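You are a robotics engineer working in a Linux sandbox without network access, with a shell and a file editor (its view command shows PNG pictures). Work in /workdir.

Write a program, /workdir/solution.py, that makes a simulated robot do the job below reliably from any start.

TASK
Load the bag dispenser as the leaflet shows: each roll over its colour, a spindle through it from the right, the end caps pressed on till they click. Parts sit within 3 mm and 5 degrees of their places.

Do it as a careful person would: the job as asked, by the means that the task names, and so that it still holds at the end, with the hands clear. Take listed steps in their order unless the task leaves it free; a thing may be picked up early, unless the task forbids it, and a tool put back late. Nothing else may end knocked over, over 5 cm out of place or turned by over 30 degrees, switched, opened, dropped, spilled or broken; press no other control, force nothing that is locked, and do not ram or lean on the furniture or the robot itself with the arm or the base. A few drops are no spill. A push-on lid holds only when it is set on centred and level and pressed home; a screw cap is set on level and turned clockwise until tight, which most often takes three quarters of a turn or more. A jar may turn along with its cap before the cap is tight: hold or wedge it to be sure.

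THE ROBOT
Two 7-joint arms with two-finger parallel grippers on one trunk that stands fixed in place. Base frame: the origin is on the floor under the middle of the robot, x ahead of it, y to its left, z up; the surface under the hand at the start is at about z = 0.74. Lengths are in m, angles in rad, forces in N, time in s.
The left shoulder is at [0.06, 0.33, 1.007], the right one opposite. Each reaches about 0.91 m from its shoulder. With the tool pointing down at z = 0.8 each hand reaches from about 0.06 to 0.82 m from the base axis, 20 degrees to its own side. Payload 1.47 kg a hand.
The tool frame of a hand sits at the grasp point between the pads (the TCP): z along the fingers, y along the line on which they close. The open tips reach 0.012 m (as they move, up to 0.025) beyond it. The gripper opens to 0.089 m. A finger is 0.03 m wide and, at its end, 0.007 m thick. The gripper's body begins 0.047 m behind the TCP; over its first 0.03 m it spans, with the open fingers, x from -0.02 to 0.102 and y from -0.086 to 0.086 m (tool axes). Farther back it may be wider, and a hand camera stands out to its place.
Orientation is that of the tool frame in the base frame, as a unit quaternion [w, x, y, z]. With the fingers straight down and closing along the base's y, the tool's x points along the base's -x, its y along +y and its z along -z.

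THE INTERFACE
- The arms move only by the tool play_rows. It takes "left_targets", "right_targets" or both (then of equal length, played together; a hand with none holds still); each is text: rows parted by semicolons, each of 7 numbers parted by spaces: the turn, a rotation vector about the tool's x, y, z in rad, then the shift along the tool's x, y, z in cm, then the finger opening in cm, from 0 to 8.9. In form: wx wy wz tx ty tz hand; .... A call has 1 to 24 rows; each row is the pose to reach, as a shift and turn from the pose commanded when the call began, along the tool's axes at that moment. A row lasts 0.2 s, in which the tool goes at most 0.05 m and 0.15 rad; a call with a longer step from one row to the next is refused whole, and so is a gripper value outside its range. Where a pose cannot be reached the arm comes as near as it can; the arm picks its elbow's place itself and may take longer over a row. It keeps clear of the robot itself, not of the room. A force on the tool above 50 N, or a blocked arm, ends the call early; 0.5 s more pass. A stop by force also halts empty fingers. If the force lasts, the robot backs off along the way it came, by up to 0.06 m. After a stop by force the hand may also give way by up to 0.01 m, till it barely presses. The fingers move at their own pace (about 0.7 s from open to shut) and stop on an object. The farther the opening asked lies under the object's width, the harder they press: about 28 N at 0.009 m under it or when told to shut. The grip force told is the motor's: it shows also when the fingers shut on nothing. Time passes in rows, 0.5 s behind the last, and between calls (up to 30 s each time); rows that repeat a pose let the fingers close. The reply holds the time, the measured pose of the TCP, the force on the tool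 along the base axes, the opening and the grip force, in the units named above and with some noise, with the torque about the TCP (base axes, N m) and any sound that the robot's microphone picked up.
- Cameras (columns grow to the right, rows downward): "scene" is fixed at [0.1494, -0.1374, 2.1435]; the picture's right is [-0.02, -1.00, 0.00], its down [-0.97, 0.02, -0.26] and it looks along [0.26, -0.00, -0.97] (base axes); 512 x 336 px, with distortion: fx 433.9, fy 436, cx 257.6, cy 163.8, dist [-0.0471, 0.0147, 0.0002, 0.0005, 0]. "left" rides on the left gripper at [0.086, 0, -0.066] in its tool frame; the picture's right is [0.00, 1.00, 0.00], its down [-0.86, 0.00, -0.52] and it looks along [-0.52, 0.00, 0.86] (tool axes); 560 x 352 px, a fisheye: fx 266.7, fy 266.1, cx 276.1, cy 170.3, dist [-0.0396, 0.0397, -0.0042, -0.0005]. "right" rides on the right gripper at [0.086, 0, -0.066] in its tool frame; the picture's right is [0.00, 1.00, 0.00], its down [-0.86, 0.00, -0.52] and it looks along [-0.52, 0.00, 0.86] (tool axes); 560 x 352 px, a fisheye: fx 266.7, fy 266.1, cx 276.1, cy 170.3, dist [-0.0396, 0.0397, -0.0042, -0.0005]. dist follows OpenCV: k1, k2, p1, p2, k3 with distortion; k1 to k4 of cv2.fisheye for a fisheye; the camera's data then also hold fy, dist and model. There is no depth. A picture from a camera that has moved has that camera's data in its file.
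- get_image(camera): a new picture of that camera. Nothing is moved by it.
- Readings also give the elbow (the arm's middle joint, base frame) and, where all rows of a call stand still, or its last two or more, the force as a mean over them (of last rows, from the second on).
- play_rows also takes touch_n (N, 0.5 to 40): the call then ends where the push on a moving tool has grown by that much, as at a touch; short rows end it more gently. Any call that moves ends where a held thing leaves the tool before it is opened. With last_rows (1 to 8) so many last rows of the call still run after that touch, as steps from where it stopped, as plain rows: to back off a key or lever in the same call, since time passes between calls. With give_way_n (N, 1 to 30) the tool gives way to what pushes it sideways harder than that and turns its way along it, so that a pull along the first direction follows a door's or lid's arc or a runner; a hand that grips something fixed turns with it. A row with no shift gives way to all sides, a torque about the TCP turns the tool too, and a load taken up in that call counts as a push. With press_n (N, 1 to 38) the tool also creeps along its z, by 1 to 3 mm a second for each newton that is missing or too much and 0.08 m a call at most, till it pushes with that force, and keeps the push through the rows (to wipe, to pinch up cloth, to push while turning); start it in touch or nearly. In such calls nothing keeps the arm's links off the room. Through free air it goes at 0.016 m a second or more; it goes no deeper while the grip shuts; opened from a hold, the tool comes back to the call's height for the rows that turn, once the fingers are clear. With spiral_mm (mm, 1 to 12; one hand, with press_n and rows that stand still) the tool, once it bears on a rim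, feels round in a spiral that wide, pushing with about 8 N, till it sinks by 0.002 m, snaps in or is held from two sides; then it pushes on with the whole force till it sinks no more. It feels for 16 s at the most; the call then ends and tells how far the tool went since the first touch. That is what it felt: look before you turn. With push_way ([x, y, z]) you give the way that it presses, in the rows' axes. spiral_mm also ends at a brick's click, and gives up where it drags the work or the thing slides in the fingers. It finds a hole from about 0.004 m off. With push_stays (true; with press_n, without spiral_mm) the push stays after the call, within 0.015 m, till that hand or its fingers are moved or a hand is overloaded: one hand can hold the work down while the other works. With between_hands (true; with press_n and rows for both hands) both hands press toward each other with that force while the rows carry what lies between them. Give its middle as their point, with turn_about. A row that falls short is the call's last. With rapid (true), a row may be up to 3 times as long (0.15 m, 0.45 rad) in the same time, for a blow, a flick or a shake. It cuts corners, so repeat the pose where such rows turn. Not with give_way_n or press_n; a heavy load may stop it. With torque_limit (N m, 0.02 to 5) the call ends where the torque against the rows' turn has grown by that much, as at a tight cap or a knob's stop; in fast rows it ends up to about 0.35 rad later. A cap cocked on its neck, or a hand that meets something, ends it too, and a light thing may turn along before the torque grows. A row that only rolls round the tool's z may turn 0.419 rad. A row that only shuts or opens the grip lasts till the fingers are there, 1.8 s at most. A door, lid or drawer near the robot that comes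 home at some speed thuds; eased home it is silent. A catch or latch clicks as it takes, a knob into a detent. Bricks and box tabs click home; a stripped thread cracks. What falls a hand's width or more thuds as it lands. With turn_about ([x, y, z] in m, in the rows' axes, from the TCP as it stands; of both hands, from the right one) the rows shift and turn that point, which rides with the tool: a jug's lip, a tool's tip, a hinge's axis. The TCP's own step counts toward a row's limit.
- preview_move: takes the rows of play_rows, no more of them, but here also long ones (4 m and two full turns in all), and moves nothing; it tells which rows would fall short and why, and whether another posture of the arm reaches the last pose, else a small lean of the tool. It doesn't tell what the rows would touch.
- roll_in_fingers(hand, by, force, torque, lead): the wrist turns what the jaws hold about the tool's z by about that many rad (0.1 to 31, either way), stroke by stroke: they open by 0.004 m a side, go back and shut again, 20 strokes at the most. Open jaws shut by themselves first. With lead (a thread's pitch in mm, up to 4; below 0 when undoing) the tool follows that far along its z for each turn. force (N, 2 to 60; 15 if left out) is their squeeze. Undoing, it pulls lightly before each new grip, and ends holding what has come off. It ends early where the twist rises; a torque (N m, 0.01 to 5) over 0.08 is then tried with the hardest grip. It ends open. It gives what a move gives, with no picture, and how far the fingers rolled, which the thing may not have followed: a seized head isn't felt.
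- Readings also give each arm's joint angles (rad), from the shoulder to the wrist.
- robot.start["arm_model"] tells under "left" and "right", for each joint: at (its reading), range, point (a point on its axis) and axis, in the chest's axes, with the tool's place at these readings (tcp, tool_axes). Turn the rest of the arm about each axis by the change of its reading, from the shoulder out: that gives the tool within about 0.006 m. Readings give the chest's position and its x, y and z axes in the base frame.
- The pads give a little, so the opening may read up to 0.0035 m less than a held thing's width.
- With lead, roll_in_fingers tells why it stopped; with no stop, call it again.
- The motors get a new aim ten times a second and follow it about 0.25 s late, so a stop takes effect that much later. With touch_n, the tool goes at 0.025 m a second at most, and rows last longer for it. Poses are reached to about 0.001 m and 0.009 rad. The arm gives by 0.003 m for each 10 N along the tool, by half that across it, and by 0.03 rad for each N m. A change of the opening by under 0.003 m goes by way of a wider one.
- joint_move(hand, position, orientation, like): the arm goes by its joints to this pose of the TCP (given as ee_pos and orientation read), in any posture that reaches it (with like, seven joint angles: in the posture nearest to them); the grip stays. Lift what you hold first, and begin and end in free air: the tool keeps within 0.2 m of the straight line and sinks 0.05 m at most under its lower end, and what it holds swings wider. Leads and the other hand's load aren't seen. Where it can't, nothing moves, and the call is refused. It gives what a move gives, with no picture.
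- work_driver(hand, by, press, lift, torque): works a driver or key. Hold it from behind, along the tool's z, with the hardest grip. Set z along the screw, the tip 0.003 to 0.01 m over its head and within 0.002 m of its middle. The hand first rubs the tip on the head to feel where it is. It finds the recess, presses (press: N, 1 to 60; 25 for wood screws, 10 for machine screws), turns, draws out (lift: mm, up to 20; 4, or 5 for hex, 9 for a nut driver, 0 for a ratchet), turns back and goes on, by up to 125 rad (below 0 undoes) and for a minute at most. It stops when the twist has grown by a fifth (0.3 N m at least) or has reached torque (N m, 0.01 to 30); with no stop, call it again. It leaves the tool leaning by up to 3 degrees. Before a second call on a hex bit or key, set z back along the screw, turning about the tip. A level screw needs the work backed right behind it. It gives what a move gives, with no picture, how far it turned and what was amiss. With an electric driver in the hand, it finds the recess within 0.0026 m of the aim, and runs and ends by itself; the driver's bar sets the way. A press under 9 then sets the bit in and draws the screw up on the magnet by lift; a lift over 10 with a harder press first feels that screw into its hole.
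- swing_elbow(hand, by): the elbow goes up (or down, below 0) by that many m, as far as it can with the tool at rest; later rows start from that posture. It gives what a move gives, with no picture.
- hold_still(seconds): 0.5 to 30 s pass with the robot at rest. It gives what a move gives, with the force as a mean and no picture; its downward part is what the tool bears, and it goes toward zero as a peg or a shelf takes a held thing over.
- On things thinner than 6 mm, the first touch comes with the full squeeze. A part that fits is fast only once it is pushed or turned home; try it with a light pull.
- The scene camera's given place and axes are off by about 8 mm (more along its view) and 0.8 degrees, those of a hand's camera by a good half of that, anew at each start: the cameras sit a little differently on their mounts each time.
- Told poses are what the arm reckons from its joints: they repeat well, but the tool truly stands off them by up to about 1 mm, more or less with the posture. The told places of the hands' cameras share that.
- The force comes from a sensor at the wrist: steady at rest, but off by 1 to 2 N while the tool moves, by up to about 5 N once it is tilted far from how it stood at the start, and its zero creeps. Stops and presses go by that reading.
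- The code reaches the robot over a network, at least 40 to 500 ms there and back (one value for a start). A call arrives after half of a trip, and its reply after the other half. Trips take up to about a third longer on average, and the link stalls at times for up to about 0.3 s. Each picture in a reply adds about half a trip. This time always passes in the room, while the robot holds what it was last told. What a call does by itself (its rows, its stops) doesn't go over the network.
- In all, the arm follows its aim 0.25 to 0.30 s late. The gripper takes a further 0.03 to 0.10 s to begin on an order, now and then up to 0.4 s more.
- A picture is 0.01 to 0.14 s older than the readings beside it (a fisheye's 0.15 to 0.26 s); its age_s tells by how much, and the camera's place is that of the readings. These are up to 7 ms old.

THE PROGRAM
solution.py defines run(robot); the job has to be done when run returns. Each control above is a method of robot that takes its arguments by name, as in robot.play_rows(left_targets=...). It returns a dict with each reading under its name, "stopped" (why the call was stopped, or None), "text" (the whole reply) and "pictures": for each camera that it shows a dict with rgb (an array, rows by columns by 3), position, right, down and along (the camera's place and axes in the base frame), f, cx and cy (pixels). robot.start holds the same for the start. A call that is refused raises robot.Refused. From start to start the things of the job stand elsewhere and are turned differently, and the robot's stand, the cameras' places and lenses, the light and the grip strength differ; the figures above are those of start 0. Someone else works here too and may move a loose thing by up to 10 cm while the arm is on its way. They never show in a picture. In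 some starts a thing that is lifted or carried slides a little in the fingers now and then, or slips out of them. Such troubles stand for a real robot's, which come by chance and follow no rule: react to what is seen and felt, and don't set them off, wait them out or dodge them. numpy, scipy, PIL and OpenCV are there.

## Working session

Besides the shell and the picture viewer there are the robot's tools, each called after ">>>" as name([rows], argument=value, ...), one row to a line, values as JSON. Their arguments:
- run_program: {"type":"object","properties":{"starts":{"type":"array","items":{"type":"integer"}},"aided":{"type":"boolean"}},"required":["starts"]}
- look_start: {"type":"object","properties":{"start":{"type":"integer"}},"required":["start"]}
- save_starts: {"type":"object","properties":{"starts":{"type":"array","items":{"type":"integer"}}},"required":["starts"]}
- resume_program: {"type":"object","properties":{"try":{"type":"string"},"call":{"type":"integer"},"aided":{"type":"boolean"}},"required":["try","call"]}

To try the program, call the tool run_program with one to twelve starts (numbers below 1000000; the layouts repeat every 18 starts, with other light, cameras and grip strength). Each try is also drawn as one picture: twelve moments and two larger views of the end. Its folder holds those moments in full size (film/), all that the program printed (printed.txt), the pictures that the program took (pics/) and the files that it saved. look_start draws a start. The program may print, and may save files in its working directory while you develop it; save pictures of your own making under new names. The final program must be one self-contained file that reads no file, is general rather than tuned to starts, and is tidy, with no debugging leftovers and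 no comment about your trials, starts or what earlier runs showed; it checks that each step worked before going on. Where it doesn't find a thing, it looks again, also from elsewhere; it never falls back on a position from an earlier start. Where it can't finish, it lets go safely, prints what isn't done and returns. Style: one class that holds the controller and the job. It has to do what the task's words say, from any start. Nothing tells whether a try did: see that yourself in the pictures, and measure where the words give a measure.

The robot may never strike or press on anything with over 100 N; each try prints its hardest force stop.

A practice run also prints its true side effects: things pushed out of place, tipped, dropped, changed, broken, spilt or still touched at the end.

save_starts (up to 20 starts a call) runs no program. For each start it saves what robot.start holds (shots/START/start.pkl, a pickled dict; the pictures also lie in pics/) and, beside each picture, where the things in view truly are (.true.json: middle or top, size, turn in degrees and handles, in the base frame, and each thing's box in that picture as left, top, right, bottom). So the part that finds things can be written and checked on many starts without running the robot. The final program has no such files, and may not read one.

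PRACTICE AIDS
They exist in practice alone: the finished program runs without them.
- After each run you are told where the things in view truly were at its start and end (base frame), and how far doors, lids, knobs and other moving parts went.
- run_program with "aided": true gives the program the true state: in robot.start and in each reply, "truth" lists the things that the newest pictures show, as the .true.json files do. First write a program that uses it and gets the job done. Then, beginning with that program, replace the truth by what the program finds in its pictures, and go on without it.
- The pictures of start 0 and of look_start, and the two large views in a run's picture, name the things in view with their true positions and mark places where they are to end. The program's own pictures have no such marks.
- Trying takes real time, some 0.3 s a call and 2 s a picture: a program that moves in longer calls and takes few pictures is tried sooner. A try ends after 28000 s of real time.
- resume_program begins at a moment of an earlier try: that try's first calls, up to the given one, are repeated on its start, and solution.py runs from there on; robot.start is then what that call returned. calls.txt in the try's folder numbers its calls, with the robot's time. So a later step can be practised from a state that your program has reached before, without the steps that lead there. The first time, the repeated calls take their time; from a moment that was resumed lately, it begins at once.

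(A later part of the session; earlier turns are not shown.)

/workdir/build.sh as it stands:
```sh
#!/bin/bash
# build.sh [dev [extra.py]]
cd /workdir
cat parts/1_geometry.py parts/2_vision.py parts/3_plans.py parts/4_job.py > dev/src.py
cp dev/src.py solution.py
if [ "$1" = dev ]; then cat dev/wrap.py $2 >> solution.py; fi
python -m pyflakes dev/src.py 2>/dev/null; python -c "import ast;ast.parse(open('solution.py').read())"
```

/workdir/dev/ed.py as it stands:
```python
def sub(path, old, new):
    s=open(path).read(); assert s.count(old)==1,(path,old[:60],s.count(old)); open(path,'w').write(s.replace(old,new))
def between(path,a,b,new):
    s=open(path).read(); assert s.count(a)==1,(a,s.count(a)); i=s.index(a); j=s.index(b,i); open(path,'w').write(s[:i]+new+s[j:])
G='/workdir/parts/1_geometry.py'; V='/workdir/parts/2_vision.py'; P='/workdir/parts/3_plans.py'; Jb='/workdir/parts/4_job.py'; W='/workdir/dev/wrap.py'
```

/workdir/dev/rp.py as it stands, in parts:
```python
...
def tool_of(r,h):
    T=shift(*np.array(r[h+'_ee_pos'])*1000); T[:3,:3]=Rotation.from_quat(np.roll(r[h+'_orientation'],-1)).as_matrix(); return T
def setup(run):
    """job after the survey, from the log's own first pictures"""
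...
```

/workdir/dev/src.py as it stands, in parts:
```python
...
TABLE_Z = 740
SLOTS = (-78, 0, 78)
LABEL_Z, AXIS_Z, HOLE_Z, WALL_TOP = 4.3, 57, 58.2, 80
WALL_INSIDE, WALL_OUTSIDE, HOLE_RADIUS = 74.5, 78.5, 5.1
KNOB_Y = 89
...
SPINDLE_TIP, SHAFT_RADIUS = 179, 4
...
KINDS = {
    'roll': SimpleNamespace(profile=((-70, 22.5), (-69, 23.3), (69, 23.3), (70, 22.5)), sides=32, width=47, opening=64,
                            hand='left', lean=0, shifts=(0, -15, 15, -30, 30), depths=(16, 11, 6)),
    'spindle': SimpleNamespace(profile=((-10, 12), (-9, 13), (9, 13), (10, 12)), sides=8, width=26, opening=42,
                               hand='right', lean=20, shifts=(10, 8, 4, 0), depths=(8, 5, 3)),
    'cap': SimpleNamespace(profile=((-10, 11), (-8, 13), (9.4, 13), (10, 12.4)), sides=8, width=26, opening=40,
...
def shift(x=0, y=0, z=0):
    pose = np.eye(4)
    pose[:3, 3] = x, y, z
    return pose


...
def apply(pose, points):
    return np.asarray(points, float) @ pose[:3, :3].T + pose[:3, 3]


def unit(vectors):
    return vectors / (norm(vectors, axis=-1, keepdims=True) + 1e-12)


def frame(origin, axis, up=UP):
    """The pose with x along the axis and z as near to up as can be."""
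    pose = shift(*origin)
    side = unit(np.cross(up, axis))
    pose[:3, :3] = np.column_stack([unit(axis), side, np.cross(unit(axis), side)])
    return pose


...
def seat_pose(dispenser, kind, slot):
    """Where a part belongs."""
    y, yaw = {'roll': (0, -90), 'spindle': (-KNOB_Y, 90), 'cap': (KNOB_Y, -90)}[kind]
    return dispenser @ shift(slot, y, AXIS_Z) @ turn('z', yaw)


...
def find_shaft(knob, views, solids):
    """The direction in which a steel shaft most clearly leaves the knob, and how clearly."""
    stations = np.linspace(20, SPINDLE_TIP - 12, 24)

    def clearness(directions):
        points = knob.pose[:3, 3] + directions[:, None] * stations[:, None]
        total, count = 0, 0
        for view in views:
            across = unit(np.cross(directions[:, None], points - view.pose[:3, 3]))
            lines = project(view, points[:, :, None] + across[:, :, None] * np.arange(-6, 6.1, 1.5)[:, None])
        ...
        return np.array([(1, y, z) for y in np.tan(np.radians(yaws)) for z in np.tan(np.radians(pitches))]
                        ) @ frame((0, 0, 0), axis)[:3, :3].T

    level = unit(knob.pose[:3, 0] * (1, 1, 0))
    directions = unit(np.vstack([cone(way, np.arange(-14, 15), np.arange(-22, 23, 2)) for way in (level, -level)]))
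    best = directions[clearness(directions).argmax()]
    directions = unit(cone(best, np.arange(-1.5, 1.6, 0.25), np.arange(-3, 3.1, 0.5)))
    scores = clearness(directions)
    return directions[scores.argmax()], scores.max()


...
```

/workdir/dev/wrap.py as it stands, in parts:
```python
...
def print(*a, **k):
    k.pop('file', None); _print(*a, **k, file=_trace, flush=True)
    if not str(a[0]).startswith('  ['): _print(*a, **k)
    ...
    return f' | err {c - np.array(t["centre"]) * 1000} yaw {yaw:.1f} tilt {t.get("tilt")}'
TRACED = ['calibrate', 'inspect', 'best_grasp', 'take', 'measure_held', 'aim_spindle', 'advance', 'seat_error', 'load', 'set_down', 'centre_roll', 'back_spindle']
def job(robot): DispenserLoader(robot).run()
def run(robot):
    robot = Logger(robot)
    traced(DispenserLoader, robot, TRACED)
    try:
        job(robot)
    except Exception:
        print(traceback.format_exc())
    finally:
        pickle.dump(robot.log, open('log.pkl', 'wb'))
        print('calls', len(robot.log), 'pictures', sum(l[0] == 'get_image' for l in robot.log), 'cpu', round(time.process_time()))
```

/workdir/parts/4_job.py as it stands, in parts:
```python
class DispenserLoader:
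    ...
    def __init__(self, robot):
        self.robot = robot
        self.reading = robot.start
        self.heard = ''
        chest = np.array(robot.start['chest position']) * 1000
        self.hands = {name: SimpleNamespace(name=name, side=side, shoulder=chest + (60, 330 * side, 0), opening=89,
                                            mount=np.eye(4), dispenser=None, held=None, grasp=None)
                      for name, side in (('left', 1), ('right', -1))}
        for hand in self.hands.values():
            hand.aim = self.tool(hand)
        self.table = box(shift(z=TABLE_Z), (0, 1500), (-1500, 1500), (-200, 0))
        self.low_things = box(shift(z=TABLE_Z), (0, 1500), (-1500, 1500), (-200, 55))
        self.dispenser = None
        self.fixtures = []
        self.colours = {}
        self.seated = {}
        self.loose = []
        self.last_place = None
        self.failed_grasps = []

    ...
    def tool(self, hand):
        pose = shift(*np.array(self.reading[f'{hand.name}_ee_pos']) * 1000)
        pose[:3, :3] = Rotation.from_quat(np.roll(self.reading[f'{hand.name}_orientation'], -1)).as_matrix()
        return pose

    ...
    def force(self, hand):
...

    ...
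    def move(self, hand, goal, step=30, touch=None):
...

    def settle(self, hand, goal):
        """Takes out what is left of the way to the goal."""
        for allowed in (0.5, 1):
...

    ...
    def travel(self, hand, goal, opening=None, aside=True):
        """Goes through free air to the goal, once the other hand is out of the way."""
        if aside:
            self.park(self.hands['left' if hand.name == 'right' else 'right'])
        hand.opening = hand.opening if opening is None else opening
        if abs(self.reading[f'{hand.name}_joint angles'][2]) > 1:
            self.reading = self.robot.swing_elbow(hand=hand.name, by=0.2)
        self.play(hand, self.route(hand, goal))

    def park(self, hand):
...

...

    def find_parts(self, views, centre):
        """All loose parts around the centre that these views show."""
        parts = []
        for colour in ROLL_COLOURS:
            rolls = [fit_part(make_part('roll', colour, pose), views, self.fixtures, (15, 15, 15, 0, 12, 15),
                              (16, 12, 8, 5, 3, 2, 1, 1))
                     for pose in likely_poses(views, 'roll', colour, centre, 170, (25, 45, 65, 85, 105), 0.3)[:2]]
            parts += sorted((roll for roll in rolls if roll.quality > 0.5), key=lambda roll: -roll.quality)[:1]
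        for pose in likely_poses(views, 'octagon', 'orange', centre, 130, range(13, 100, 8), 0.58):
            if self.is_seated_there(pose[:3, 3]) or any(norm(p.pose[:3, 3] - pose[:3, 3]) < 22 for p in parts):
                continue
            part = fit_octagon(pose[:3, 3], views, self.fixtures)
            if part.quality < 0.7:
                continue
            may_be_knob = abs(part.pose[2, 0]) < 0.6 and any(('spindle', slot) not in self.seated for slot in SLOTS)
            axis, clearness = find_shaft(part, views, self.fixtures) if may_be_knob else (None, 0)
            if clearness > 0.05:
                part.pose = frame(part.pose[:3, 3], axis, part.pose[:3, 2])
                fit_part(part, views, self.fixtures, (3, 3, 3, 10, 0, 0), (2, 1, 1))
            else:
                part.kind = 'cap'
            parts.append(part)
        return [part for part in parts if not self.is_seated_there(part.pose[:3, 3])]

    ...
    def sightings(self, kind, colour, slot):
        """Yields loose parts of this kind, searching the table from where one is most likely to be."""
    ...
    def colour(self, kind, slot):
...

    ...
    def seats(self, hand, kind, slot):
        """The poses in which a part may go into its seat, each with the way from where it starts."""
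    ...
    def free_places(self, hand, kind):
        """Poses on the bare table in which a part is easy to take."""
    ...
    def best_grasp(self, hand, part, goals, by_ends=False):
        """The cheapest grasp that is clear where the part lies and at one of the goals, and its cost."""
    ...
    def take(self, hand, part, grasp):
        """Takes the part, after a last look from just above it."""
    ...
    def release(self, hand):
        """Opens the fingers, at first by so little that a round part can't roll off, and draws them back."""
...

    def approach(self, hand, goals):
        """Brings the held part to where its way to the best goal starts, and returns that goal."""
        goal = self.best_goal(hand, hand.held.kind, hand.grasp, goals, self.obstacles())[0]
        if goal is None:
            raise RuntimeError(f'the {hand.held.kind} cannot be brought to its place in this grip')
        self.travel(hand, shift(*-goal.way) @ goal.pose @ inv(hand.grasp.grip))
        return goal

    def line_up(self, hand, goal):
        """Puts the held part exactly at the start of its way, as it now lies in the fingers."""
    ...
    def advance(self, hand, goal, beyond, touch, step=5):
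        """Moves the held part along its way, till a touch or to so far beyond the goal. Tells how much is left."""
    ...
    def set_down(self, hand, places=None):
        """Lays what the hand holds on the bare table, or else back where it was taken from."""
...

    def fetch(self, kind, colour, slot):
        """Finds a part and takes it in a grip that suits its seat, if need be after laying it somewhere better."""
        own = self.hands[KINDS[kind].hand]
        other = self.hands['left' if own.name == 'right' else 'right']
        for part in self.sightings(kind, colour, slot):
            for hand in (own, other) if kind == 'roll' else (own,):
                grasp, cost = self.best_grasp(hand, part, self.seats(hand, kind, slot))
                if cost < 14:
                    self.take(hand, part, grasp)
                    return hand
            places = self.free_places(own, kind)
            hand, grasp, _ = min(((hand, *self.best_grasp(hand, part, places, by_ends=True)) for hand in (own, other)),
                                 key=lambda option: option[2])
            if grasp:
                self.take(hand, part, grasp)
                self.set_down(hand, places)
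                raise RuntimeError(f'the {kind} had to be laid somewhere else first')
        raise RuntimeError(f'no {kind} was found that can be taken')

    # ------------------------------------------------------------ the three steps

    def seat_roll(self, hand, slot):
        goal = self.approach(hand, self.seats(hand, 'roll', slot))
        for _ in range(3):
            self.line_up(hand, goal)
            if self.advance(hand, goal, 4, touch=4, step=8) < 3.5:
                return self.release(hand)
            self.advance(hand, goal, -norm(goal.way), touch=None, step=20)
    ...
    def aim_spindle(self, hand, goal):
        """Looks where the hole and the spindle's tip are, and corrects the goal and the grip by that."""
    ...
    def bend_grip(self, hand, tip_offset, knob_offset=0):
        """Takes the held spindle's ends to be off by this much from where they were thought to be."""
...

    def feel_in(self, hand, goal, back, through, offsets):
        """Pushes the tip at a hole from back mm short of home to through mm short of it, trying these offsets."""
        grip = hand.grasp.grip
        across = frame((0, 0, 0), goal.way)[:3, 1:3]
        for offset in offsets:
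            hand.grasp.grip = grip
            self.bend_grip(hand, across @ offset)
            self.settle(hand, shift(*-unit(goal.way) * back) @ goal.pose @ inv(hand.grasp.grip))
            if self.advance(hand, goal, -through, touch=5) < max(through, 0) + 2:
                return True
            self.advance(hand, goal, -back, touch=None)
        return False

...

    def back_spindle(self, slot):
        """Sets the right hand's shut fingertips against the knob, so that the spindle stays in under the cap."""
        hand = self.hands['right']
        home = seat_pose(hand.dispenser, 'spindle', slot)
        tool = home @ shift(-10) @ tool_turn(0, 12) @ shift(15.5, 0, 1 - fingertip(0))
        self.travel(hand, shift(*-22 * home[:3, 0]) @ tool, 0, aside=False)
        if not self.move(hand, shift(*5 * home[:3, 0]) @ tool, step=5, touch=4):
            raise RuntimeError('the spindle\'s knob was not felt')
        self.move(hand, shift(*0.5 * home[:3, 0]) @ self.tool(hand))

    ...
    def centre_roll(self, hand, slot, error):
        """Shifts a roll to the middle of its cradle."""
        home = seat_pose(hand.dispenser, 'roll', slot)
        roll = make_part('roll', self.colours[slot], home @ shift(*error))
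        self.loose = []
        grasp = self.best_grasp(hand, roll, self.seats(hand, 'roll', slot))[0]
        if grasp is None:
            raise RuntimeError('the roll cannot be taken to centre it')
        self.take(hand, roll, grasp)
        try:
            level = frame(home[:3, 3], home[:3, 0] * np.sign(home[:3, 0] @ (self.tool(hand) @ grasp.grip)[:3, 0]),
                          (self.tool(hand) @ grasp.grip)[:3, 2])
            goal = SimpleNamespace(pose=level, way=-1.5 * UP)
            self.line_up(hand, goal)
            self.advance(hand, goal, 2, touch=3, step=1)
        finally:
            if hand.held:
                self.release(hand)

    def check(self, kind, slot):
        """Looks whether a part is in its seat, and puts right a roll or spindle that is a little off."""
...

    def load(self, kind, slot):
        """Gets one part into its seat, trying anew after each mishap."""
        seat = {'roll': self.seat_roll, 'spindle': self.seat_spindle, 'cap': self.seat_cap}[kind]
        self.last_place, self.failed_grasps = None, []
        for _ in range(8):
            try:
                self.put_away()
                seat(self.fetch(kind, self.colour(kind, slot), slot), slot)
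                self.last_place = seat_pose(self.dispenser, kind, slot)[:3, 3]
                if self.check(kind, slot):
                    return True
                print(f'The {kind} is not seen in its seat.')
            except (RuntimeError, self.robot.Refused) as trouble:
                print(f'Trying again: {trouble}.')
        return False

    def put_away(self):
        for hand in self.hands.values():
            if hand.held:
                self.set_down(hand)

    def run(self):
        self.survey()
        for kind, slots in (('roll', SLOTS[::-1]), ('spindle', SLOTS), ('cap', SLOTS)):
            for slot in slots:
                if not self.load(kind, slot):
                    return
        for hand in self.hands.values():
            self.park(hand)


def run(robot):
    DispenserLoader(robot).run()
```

View /workdir/v/a.png

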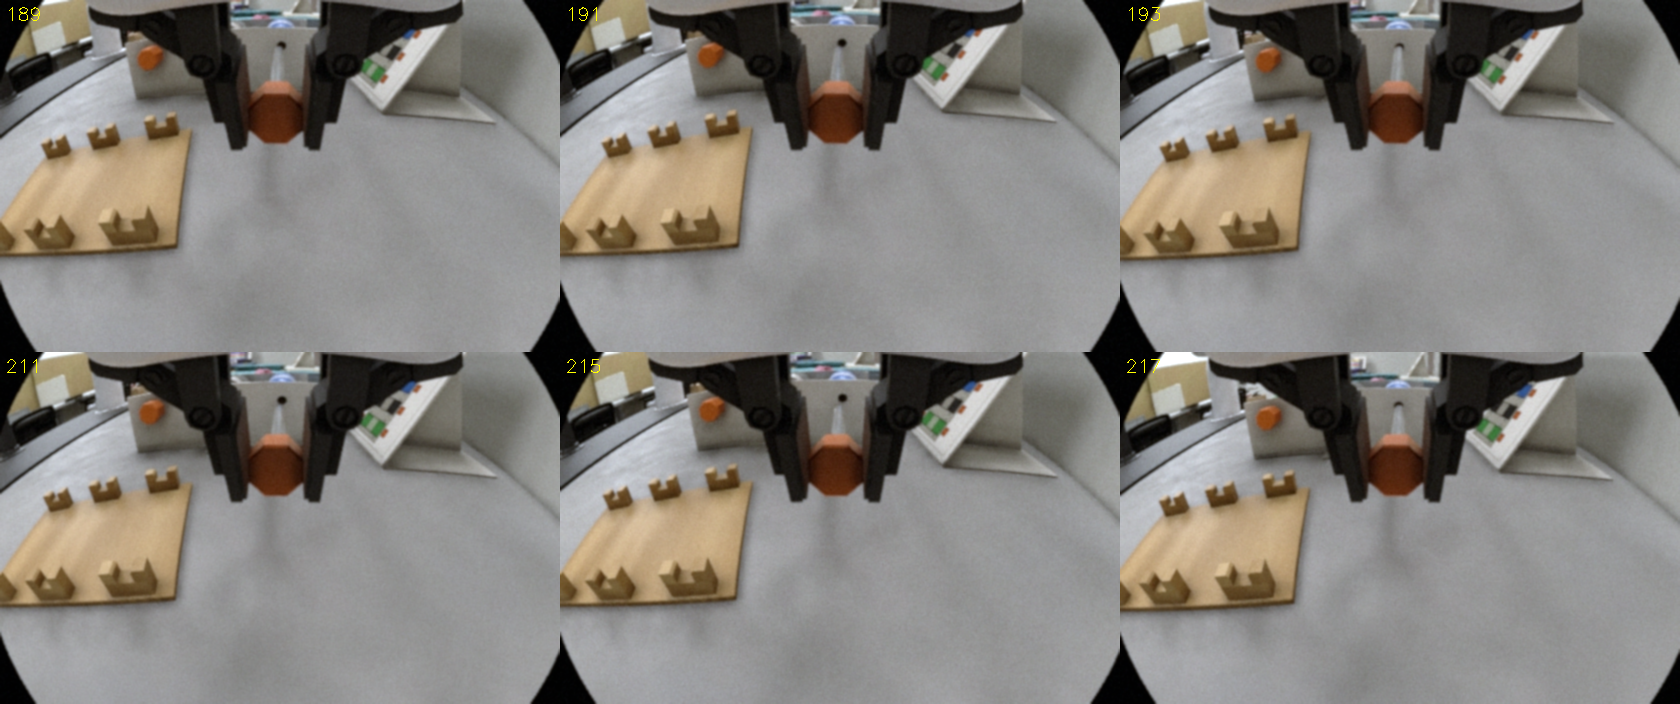

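View /workdir/start0/pics/000_scene.png

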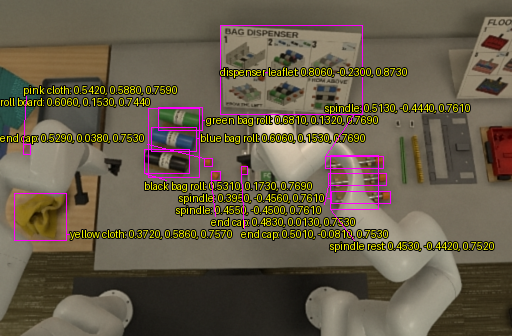

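```bash
cd /workdir/dev; cat > t1.py <<'E'
from rp import *
J=setup('009_start19')
for i in list(range(128,140))+list(range(188,226)):
    n,k,r=J.R.log[i]
    if n=='get_image':
        print(i,'img',[(np.round(np.array(t['centre'])*1000,1),t.get('tilt')) for t in r['truth'] if t['name']=='spindle' and t['centre'][2]>.78 and t['centre'][1]<-.1]); continue
    T=tool_of(r,'right'); print(i,T[:3,3],T[:3,2]*100,np.array(r['right_ft_force']),np.array(r['right_wrist_torque']),r['right_width'],k.get('touch_n'),(r['stopped'] or '')[:30], [(np.round(np.array(t['centre'])*1000,1),t.get('tilt')) for t in r.get('truth',[]) if t['name']=='spindle' and t['centre'][2]>.78 and t['centre'][1]<-.1])
print(J.hands['right'].dispenser)
E
python t1.py
```

```text
128 img [(array([ 480., -257.,  796.]), 91)]
129 [ 480.7 -354.6  815. ] [ -0.12  33.86 -94.09] [-0.1  0.3  0.1] [-0.12  0.   -0.02] 0.0259 None  [(array([ 481., -256.,  796.]), 91)]
130 [ 480.9 -355.2  815.8] [  0.19  34.67 -93.8 ] [-0.4  0.4  0.3] [-0.13 -0.03 -0.03] 0.0259 None  [(array([ 481., -257.,  798.]), 90)]
131 [ 480.9 -355.4  816. ] [  0.26  32.63 -94.53] [-0.2  0.4 -0.2] [-0.11 -0.02 -0.02] 0.0259 None  [(array([ 481., -257.,  796.]), 92)]
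132 img [(array([ 481., -257.,  796.]), 92)]
133 [ 482.  -356.   816.8] [  0.43  34.53 -93.85] [-0.2  0.4  0. ] [-0.13 -0.01 -0.02] 0.0259 None  [(array([ 483., -258.,  798.]), 90)]
134 [ 482.  -327.8  817.1] [  0.4   34.51 -93.86] [-0.5  0.1  0. ] [-0.11 -0.01  0.04] 0.0259 5  [(array([ 483., -230.,  799.]), 90)]
135 [ 482.1 -202.4  816.9] [  0.24  34.4  -93.9 ] [-2.3 -0.1 -0.6] [-0.09  0.04  0.1 ] 0.0259 8  [(array([ 483., -104.,  798.]), 91)]
136 [ 482.  -202.7  816.8] [  0.24  34.4  -93.9 ] [-2.2  0.8 -0.2] [-0.1   0.01  0.08] 0.0259 None  [(array([ 483., -104.,  798.]), 91)]
137 [ 482.1 -178.8  816.5] [  0.24  34.4  -93.9 ] [-1.7 -1.5 -0.5] [-0.15  0.05  0.09] 0.0259 5 stopped in row 7 (right hand): []
138 [ 482.2 -178.8  816.6] [  0.38  34.27 -93.94] [-0.1  0.4  0.3] [-0.1   0.   -0.01] 0.028 None  []
139 [ 482.1 -178.8  816.5] [  0.24  34.4  -93.9 ] [-0.2  0.4  0.6] [-0.09 -0.01 -0.02] 0.042 None  []
188 [ 636.7 -355.5  815.6] [  0.16  34.38 -93.9 ] [-0.2  0.1  0.2] [-0.1   0.   -0.01] 0.0259 None  [(array([ 636., -256.,  796.]), 91)]
189 img [(array([ 636., -256.,  796.]), 91)]
190 [ 636.3 -355.5  815.9] [  0.3   32.63 -94.53] [-0.3  0.3 -0.2] [-0.1  -0.02 -0.03] 0.0259 None  [(array([ 636., -256.,  795.]), 92)]
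191 img [(array([ 636., -257.,  795.]), 92)]
192 [ 636.5 -355.7  816.1] [  0.67  34.92 -93.7 ] [ 0.   0.3 -0.3] [-0.1   0.03  0.  ] 0.0259 None  [(array([ 637., -256.,  797.]), 91)]
193 img [(array([ 637., -256.,  797.]), 91)]
194 [ 637.5 -356.   816.9] [  0.53  34.79 -93.75] [-0.2  0.2 -0.3] [-0.08  0.    0.  ] 0.0259 None  [(array([ 638., -256.,  798.]), 91)]
195 [ 637.8 -346.6  817.8] [  0.69  34.64 -93.81] [-0.1 -0.2 -0.2] [-0.17  0.   -0.03] 0.0259 5 stopped in row 5 (right hand): [(array([ 639., -247.,  794.]), 93)]
196 [ 637.9 -356.4  816. ] [ -0.15  35.6  -93.45] [-0.5  0.3  0.1] [-0.11 -0.05 -0.03] 0.0259 None  [(array([ 638., -257.,  794.]), 93)]
197 [ 638.  -356.3  816.3] [  0.52  37.1  -92.86] [-0.1  0.2  0.1] [-0.11  0.    0.  ] 0.0259 None  [(array([ 638., -256.,  796.]), 92)]
198 [ 638.  -356.   816.2] [  0.47  37.46 -92.72] [-0.4  0.4 -0.4] [-0.11 -0.04 -0.02] 0.0259 None  [(array([ 638., -256.,  796.]), 92)]
199 [ 638.  -347.4  816.7] [  0.63  37.35 -92.76] [-0.1 -0.4 -0.1] [-0.17 -0.01 -0.04] 0.0259 5 stopped in row 5 (right hand): [(array([ 638., -247.,  796.]), 92)]
200 [ 637.8 -355.9  816.2] [  0.49  37.48 -92.71] [-0.3  0.3 -0.2] [-0.09 -0.02 -0.02] 0.0259 None  [(array([ 638., -256.,  796.]), 92)]
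201 [ 637.9 -355.5  817.6] [  0.47  32.91 -94.43] [ 0.1  0.2 -0.1] [-0.08  0.03  0.01] 0.0259 None  [(array([ 639., -257.,  792.]), 94)]
202 [ 636.7 -345.9  817.5] [  0.68  32.76 -94.48] [ 0.  -0.5  0.1] [-0.08  0.   -0.04] 0.0259 5 stopped in row 5 (right hand): [(array([ 638., -247.,  792.]), 94)]
203 [ 639.1 -356.1  816.4] [ -0.27  33.31 -94.29] [-0.2  0.2 -0.1] [-0.08  0.   -0.02] 0.0259 None  [(array([ 639., -257.,  792.]), 94)]
204 [ 638.3 -355.8  816.4] [  1.08  35.48 -93.49] [-0.3  0.3 -0.2] [-0.1  -0.01 -0.03] 0.0259 None  [(array([ 641., -256.,  794.]), 93)]
205 [ 638.2 -355.9  816.3] [  0.8   35.48 -93.49] [-0.4  0.3 -0.1] [-0.1  -0.02 -0.03] 0.0259 None  [(array([ 641., -256.,  794.]), 93)]
206 [ 637.1 -346.8  817.6] [  1.15  35.19 -93.6 ] [ 0.  -0.7  0.1] [-0.03  0.02 -0.02] 0.0259 5 stopped in row 5 (right hand): [(array([ 641., -247.,  795.]), 93)]
207 [ 638.5 -356.2  816.3] [  0.59  34.92 -93.7 ] [-0.2  0.2  0.2] [-0.11 -0.01 -0.01] 0.0259 None  [(array([ 640., -257.,  793.]), 93)]
208 [ 638.5 -355.5  816.3] [ -0.7   35.21 -93.6 ] [0.  0.4 0. ] [-0.12  0.03  0.01] 0.0259 None  [(array([ 636., -256.,  794.]), 93)]
209 [ 638.4 -346.7  817.3] [ -0.69  34.95 -93.69] [-0.1 -0.2  0. ] [-0.15 -0.01 -0.04] 0.0259 5 stopped in row 5 (right hand): [(array([ 636., -247.,  795.]), 93)]
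210 [ 638.6 -356.5  816.8] [ -0.4   35.08 -93.64] [-0.1  0.3  0. ] [-0.12  0.    0.01] 0.0259 None  [(array([ 637., -257.,  794.]), 93)]
211 img [(array([ 637., -257.,  794.]), 93)]
212 [ 638.6 -356.5  816.8] [ -0.4   35.08 -93.64] [-0.3  0.4 -0.1] [-0.13 -0.02 -0.01] 0.0259 None  [(array([ 637., -257.,  794.]), 93)]
213 [ 637.8 -355.9  816.9] [  0.02  34.12 -94.  ] [ 0.1  0.6 -0.1] [-0.14  0.04  0.  ] 0.0259 None  [(array([ 637., -257.,  793.]), 94)]
214 [ 637.8 -355.8  816.8] [  0.02  34.12 -94.  ] [-0.1  0.6 -0.1] [-0.15  0.02  0.  ] 0.0259 None  [(array([ 636., -256.,  793.]), 94)]
215 img [(array([ 636., -256.,  793.]), 94)]
216 [ 638.4 -356.5  816.4] [  0.67  38.66 -92.22] [-0.1  0.4  0.3] [-0.13  0.02  0.  ] 0.0259 None  [(array([ 639., -256.,  797.]), 91)]
217 img [(array([ 639., -256.,  797.]), 91)]
218 [ 638.1 -356.5  816.1] [  0.92  39.45 -91.88] [-0.1  0.6  0.2] [-0.17  0.03 -0.01] 0.0259 None  [(array([ 639., -256.,  798.]), 90)]
219 [ 637.4 -329.2  816.1] [  0.92  39.45 -91.88] [0.  0.2 0. ] [-0.11  0.02  0.  ] 0.0259 5  [(array([ 638., -229.,  798.]), 90)]
220 [ 638.1 -203.4  816.2] [  0.12  39.48 -91.88] [-0.5  0.5 -0.3] [-0.13  0.    0.01] 0.0259 8  [(array([ 639., -103.,  798.]), 90)]
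221 [ 638.1 -203.8  816.2] [  0.12  39.48 -91.88] [-0.4  0.4 -0.1] [-0.12  0.01  0.01] 0.0259 None  [(array([ 639., -103.,  798.]), 90)]
222 [ 638.1 -181.   816. ] [  0.12  39.23 -91.98] [-1.8 -4.  -0.8] [-0.07 -0.01  0.3 ] 0.0259 5  []
223 [ 638.3 -181.   816.2] [  0.23  39.07 -92.05] [-0.4  0.4  0.2] [-0.08 -0.03 -0.02] 0.028 None  []
224 [ 638.2 -181.1  816.2] [  0.23  39.07 -92.05] [-0.5  0.4  0.3] [-0.09 -0.04 -0.02] 0.042 None  []
225 [ 637.9 -202.9  871.2] [  0.36  39.2  -92.  ] [0.  0.4 0. ] [-0.08  0.02  0.  ] 0.042 None  []
[[  1.     0.     0.   559.23]
 [ -0.     1.     0.   -73.47]
 [  0.     0.     1.   739.85]
 [  0.     0.     0.     1.  ]]
```

```bash
cd /workdir/dev; sed -n 1,45p ../runs/009_start19/printed.txt | cut -c1-170; cat > t1.py <<'E'
from rp import *
J=setup('009_start19')
for i in list(range(33,70)):
    n,k,r=J.R.log[i]
    if n=='get_image':
        print(i,'img',[(np.round(np.array(t['centre'])*1000,1),t.get('tilt')) for t in r['truth'] if t['name']=='blue bag roll']); continue
    T=tool_of(r,'left'); print(i,r['time_s'],T[:3,3],r['left_width'],(r['stopped'] or '')[:70],r.get('heard'), [(np.round(np.array(t['centre'])*1000,1),t.get('tilt')) for t in r.get('truth',[]) if t['name']=='blue bag roll'])
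E
python t1.py
```

```text
  [1-14] calibrate ['right'] [559.2 -73.5 739.9] -0.11 mount [-3.2  1.  -1.7] [ 0.1 -0.2 -0.4] (0.2s)
  [14-27] calibrate ['left'] [559.1 -76.2 740. ] 0.13 mount [ 3.1  3.1 -3.6] [-0.2  0.3 -0.5] (0.3s)
  [29-34] inspect ['roll', 'blue'] [486.5 234.5 769.6] axis [-23.2  97.3  -0.4] q 0.99 | err [-0.5 -1.5  0.6] yaw 0.4 tilt 90 (1.5s)
  [34-34] best_grasp ['left', 'roll'] cost 0.9 grip [0.  0.  7.4] axis [-98.5   0.  -17.4] z [  4.1 -17.2 -98.4] y [-97.3 -23.2   0. ] (0.2s)
  [34-39] take ['left', 'roll']  (0.0s)
Trying again: the roll slipped out of the left hand.
  [42-46] inspect ['roll', 'blue'] [487.5 223.2 769.9] axis [-23.   97.3  -0.9] q 0.99 | err [-1.5 -1.8  0.9] yaw 0.3 tilt 90 (1.9s)
  [46-46] best_grasp ['left', 'roll'] cost 0.9 grip [0.  0.  7.4] axis [-98.5   0.  -17.4] z [  4.2 -17.7 -98.3] y [-97.3 -23.    0. ] (0.3s)
  [46-52] take ['left', 'roll']  (0.1s)
Trying again: the roll slipped out of the left hand.
  [55-59] inspect ['roll', 'blue'] [488.3 216.  769.7] axis [-23.   97.3  -0.6] q 0.97 | err [-1.7 -2.   0.7] yaw 0.3 tilt 90 (2.2s)
  [59-59] best_grasp ['left', 'roll'] cost 0.9 grip [0.  0.  7.4] axis [-98.5   0.  -17.4] z [  4.1 -17.4 -98.4] y [-97.3 -23.    0. ] (0.3s)
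  [59-64] take ['left', 'roll']  (0.1s)
  [65-66] measure_held ['left'] grip [0.6 1.5 5.7] axis [-175.8    0.3  -33.7] | err [-1.5 -1.   1.1] yaw 2.0 tilt 90 (1.2s)
  [67-68] advance ['left', 4] 2.71 (0.0s)
  [73-73] seat_error ['left', 'roll', 78] [ 0.4 -1.5  0.1] (0.1s)
  [27-73] load ['roll', 78] True (9.0s)
  [75-79] inspect ['roll', 'black'] [410.3 217.  769.6] axis [-23.1  97.3  -0.6] q 0.92 | err [-0.7 -1.   0.6] yaw 0.4 tilt 90 (1.1s)
  [79-79] best_grasp ['left', 'roll'] cost 0.0 grip [0.  0.  7.4] axis [-100.    0.    0.] z [   0.1   -0.5 -100. ] y [-97.3 -23.1   0. ] (0.0s)
  [79-84] take ['left', 'roll']  (0.1s)
  [85-86] measure_held ['left'] grip [0.7 1.4 7.6] axis [-179.    -0.3   -0.4] | err [-1.6 -1.2  0.8] yaw -60.9 tilt 90 (1.4s)
  [87-88] advance ['left', 4] 1.59 (0.0s)
  [93-93] seat_error ['left', 'roll', 0] [-0.1 -0.8  0.1] (0.2s)
  [73-93] load ['roll', 0] True (3.4s)
  [95-99] inspect ['roll', 'green'] [561.9 252.  769.4] axis [-22.8  97.4  -0.2] q 0.99 | err [-1.1 -2.   0.4] yaw 1.2 tilt 90 (1.7s)
  [99-99] best_grasp ['left', 'roll'] cost 0.0 grip [0.  0.  7.4] axis [-100.    0.    0.] z [   0.    -0.2 -100. ] y [-97.4 -22.8   0. ] (0.0s)
  [99-104] take ['left', 'roll']  (0.1s)
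  [105-106] measure_held ['left'] grip [ 0.6  1.1 12.4] axis [-179.     0.2    0.5] | err [-1.1 -1.9  1.1] yaw -4.1 tilt 90 (1.3s)
  [107-108] advance ['left', 4] 1.32 (0.0s)
  [113-113] seat_error ['left', 'roll', -78] [-1.1  0.6  0.1] (0.1s)
  [93-113] load ['roll', -78] True (3.9s)
  [116-122] inspect ['spindle', 'orange'] [ 507.4 -423.7  761.2] axis [-19.5  98.1   0.9] q 0.92 | err [-0.1  2.2  0.9] yaw -0.7 tilt 90 (6.3s)
  [122-122] best_grasp ['right', 'spindle'] cost 5.7 grip [-10.   0.  22.] axis [-94.    0.   34.2] z [-22.3  31.3 -92.3] y [-96.7 -19.4  16.8] (0.7s)
  [122-127] take ['right', 'spindle']  (0.1s)
  [128-129] measure_held ['right'] grip [-9.7  0.  22.2] axis [-168.2    0.    61.2] | err [0.6 2.4 1. ] yaw 40.9 tilt 91 (0.2s)
  [131-133] aim_spindle ['right'] grip [-9.7 -0.  22.2] axis [-168.     1.    61.6] | err [-0.6  2.5  0.6] yaw 52.4 tilt 92 (0.2s)
  [134-135] advance ['right'] 148.67 (0.0s)
  [135-136] advance ['right', -24] 23.27 (0.0s)
  [137-138] advance ['right', 3] -0.33 (0.0s)
  [143-143] seat_error ['right', 'spindle', -78] [-1.8 -1.  -0. ] (0.1s)
  [113-143] load ['spindle', -78] True (8.3s)
  [145-151] inspect ['spindle', 'orange'] [ 565.2 -412.4  761.2] axis [-19.6  98.1   0. ] q 0.84 | err [0.6 1.4 0.2] yaw -0.7 tilt 90 (4.4s)
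  [151-151] best_grasp ['right', 'spindle'] cost 4.2 grip [-10.   0.  22.] axis [-94.    0.   34.2] z [  9.7  36.8 -92.5] y [-96.5 -19.3 -17.8] (0.7s)
  [151-157] take ['right', 'spindle']  (0.1s)
  [158-159] measure_held ['right'] grip [-10.1   0.   22.2] axis [-168.2    0.    61.2] | err [ 1.   2.8 -0. ] yaw 7.2 tilt 90 (0.2s)
33 img [(array([487., 236., 769.]), 90)]
34 69.1 [483.5 246.  836.3] 0.064  None [(array([487., 236., 769.]), 90)]
35 img [(array([487., 236., 769.]), 90)]
36 70.7 [484.7 241.7 810.5] 0.064  None [(array([487., 236., 769.]), 90)]
37 73.1 [486.  235.6 776.9] 0.064  None [(array([487., 236., 769.]), 90)]
38 74.8 [486.4 236.2 777.3] 0.0469  None [(array([486., 236., 769.]), 90)]
39 77.0 [531.5 137.3 879.2] 0.0 stopped in row 8 (left hand): the held thing left the tool; the comman None [(array([489., 225., 769.]), 90)]
40 80.2 [ 513.2   74.4 1009.5] 0.0889  None [(array([489., 225., 769.]), 90)]
41 img [(array([489., 225., 769.]), 90)]
42 82.7 [496.1 101.5 979.1] 0.0889  None [(array([489., 225., 769.]), 90)]
43 img [(array([489., 225., 769.]), 90)]
44 87.5 [531.4 127.5 978.9] 0.0889  None [(array([489., 225., 769.]), 90)]
45 img [(array([489., 225., 769.]), 90)]
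46 93.7 [484.6 237.5 836.4] 0.064  None [(array([489., 225., 769.]), 90)]
47 img [(array([489., 225., 769.]), 90)]
48 95.3 [486.  232.9 811.8] 0.064  None [(array([489., 225., 769.]), 90)]
49 96.6 [486.7 231.6 811.9] 0.064  None [(array([489., 225., 769.]), 90)]
50 99.0 [487.3 225.7 776.9] 0.064  None [(array([489., 225., 769.]), 90)]
51 101.0 [487.7 225.8 777.3] 0.0473  None [(array([488., 225., 769.]), 90)]
52 103.1 [521.9 158.8 880.4] 0.0 stopped in row 7 (left hand): the held thing left the tool; the comman None [(array([490., 218., 769.]), 90)]
53 106.3 [ 501.4   92.7 1009. ] 0.0889  None [(array([490., 218., 769.]), 90)]
54 img [(array([490., 218., 769.]), 90)]
55 108.6 [492.8  93.1 978.3] 0.0889  None [(array([490., 218., 769.]), 90)]
56 img [(array([490., 218., 769.]), 90)]
57 113.4 [529.1 119.9 978.6] 0.0889  None [(array([490., 218., 769.]), 90)]
58 img [(array([490., 218., 769.]), 90)]
59 119.7 [485.1 228.1 835.6] 0.0637  None [(array([490., 218., 769.]), 90)]
60 img [(array([490., 218., 769.]), 90)]
61 121.4 [486.2 223.9 811.1] 0.0637  None [(array([490., 218., 769.]), 90)]
62 123.8 [488.  217.5 777.5] 0.0637  None [(array([490., 218., 769.]), 90)]
63 125.8 [488.4 217.9 776.8] 0.0476  None [(array([488., 217., 769.]), 90)]
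64 129.7 [637.  -74.5 858.6] 0.0476  None [(array([637., -75., 852.]), 90)]
65 img [(array([637., -75., 852.]), 90)]
66 132.5 [638.2 -74.5 857.4] 0.0476  None [(array([638., -75., 850.]), 91)]
67 135.8 [638.7 -74.4 805.2] 0.0476 stopped in row 9 (left hand): the force on the tool changed by as much None [(array([639., -75., 798.]), 91)]
68 137.0 [638.7 -74.4 805.1] 0.05  None [(array([637., -75., 797.]), 90)]
69 138.4 [638.7 -74.4 805.1] 0.064  None [(array([637., -75., 797.]), 90)]
```

```bash
cd /workdir/dev; cat > e.py <<'E'
from ed import *
sub(Jb,'''        if aside:
            self.park(''','''        if hand.held:
            self.draw_out(hand)
        if aside:
            self.park(''')
sub(Jb,'''            axis, clearness = find_shaft(part, views, self.fixtures) if may_be_knob else (None, 0)
            if clearness > 0.05:
''','''            axis = self.threaded_axis(part)
            if axis is None and may_be_knob:
                axis = find_shaft(part, views, self.fixtures)
            if axis is not None:
''')
sub(V,'''    """The direction in which a steel shaft most clearly leaves the knob, and how clearly."""''','''    """The direction in which a steel shaft leaves the knob, if one does."""''')
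sub(V,'''    return directions[scores.argmax()], scores.max()''','''    return directions[scores.argmax()] if scores.max() > 0.05 else None''')
sub(Jb,'''    def find_parts(self, views, centre):''','''    def threaded_axis(self, knob):
        """The direction of the shaft, if the knob points at a hole in the right wall from near enough."""
        inward = self.dispenser[:3, 1]
        for slot in SLOTS:
            way = apply(self.dispenser, (slot, -WALL_OUTSIDE, HOLE_Z)) - knob.pose[:3, 3]
            if way @ inward > 0 and norm(way) < SPINDLE_TIP and norm(np.cross(way, knob.pose[:3, 0])) < 4 + norm(way) / 10:
                return unit(way + 30 * inward)
        return None

    def find_parts(self, views, centre):''')
sub(Jb,'''    def approach(self, hand, goals):''','''    def draw_out(self, hand):
        """Draws a held spindle or cap off the dispenser if it is on it, and lets it go if it is fast there."""
        kind, pose = hand.held.kind, self.tool(hand) @ hand.grasp.grip
        x, y, z = apply(inv(self.dispenser) @ pose, (SPINDLE_TIP if kind == 'spindle' else 10, 0, 0))
        depth = y + WALL_OUTSIDE if kind == 'spindle' else SPINDLE_TIP - KNOB_Y - y
        if kind != 'roll' and abs(x) < 90 and abs(z - HOLE_Z) < 15 and -4 < depth < (175 if kind == 'spindle' else 16):
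            if self.move(hand, shift(*-pose[:3, 0] * (depth + 12)) @ hand.aim, step=5, touch=8):
                self.release(hand)
                raise RuntimeError(f'the {kind} is fast on the dispenser')

    def approach(self, hand, goals):''')
between(Jb,'''        for part in self.sightings(kind, colour, slot):''','''    # ------------------------------------------------------------ the three steps''','''        for part in self.sightings(kind, colour, slot):
            for hand in (own, other) if kind == 'roll' else (own,):
                grasp, cost = self.best_grasp(hand, part, self.seats(hand, kind, slot))
                if cost < 14:
                    self.take(hand, part, grasp)
                    return hand
            places = self.free_places(own, kind) if relays else []
            hand, grasp, _ = min(((hand, *self.best_grasp(hand, part, places, by_ends=True)) for hand in (own, other)),
                                 key=lambda option: option[2])
            if grasp:
                self.take(hand, part, grasp)
                self.set_down(hand, places)
                return self.fetch(kind, colour, slot, relays - 1)
        raise RuntimeError(f'no {kind} was found that can be taken')

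''')
sub(Jb,"def fetch(self, kind, colour, slot):","def fetch(self, kind, colour, slot, relays=3):")
between(Jb,'''    def feel_in(self''','''    def back_spindle(self''','''    def feel_in(self, hand, goal, back, through, offset):
        """Pushes the tip, set off sideways and up by the offset, from back mm short of home to through mm short."""
        grip = hand.grasp.grip
        self.bend_grip(hand, frame((0, 0, 0), goal.way)[:3, 1:3] @ offset)
        self.settle(hand, shift(*-unit(goal.way) * back) @ goal.pose @ inv(hand.grasp.grip))
        if self.advance(hand, goal, -through, touch=5) < max(through, 0) + 4:
            return True
        self.advance(hand, goal, -back, touch=None)
        hand.grasp.grip = grip
        return False

    def seat_spindle(self, hand, slot):
        goal = self.approach(hand, self.seats(hand, 'spindle', slot))
        length, direction, knob_offset = norm(goal.way), unit(goal.way), np.zeros(3)
        cross = np.array([(0, 0), (0, -1), (0, 1), (1, 0), (-1, 0)])
        for offset in [(0, 0), *cross * 2, *cross * 3.5]:
            self.line_up(hand, goal)
            self.aim_spindle(hand, goal)
            self.bend_grip(hand, 0, knob_offset)
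            free = self.force(hand)
            if not self.feel_in(hand, goal, length, length - 28, offset):
                continue
            self.advance(hand, goal, -24, touch=8, step=20)
            # A shaft that bears on the first hole's rim shows that the knob is off the line of the holes.
            push = np.cross(direction, np.cross(self.force(hand) - free, direction))
            bears = norm(push) > 1.5
            if any(self.feel_in(hand, goal, 24, -3, offset) for offset in cross[:1 if bears else 5] * 3):
                return self.release(hand)
            self.advance(hand, goal, -length, touch=None, step=20)
            knob_offset -= 1.5 * bears * unit(push)
        raise RuntimeError('the spindle does not go through')

''')
between(Jb,'''    def load(self, kind, slot):''','''def run(robot):''','''    def load(self, kind, slot):
        """Gets one part into its seat, trying anew after each mishap."""
        seat = {'roll': self.seat_roll, 'spindle': self.seat_spindle, 'cap': self.seat_cap}[kind]
        home = seat_pose(self.dispenser, kind, slot)[:3, 3]
        self.last_place, self.failed_grasps = None, []
        for _ in range(10):
            try:
                self.put_away()
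                if self.last_place is not None and norm(self.last_place - home) < 8 and self.check(kind, slot):
                    return
                seat(self.fetch(kind, self.colour(kind, slot), slot), slot)
                self.last_place = home
            except self.troubles as trouble:
                print(f'Trying again: {trouble}.')

    def put_away(self):
        for hand in self.hands.values():
            if hand.held:
                self.set_down(hand)

    def attempt(self, step, *arguments):
        """Runs a step, up to three times if it goes wrong. Tells whether it ran through."""
        for _ in range(3):
            try:
                step(*arguments)
                return True
            except self.troubles as trouble:
                print(f'That did not work: {trouble}.')
        return False

    def load_all(self):
        """Loads what is missing, in the leaflet's order, and leaves out what has nothing to go on."""
        for kind, needs, slots in (('roll', None, SLOTS[::-1]), ('spindle', 'roll', SLOTS), ('cap', 'spindle', SLOTS)):
            for slot in slots:
                if (kind, slot) not in self.seated and (needs is None or (needs, slot) in self.seated):
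                    self.load(kind, slot)

    def check_all(self, kind):
        for slot in SLOTS:
            if (kind, slot) in self.seated:
                self.attempt(self.check, kind, slot)

    def stand_clear(self, hand):
        """Lets go of what the hand still holds, once it rests on something, and takes the hand aside."""
        if hand.held:
            self.move(hand, shift(z=TABLE_Z + 15 - hand.aim[2, 3]) @ hand.aim, step=5, touch=4)
            self.release(hand)
        self.park(hand)

    def run(self):
        if self.attempt(self.survey):
            self.load_all()
            self.check_all('cap')
            self.load_all()
            self.attempt(self.put_away)
            self.check_all('roll')
            self.check_all('spindle')
        for hand in self.hands.values():
            self.attempt(self.stand_clear, hand)
        missing = [f'{place} {kind}' for kind in KINDS for place, slot in zip(('front', 'middle', 'back'), SLOTS)
                   if (kind, slot) not in self.seated]
        print(f'Not done, or not seen in its place: {", ".join(missing)}.' if missing else 'The dispenser is loaded.')


''')
sub(Jb,'''        self.reading = robot.start
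''','''        self.troubles = (RuntimeError, robot.Refused)
        self.reading = robot.start
''')
sub(W,"'centre_roll', 'back_spindle']","'centre_roll', 'back_spindle', 'check']")
E
python e.py; cd ..; ./build.sh dev; grep -n "Refused" dev/wrap.py
```

```text
12:        s.r = robot; s.start = robot.start; s.Refused = robot.Refused; s.log = [('start', {}, robot.start)]; s.truth = {}
17:            except s.Refused as e:
```

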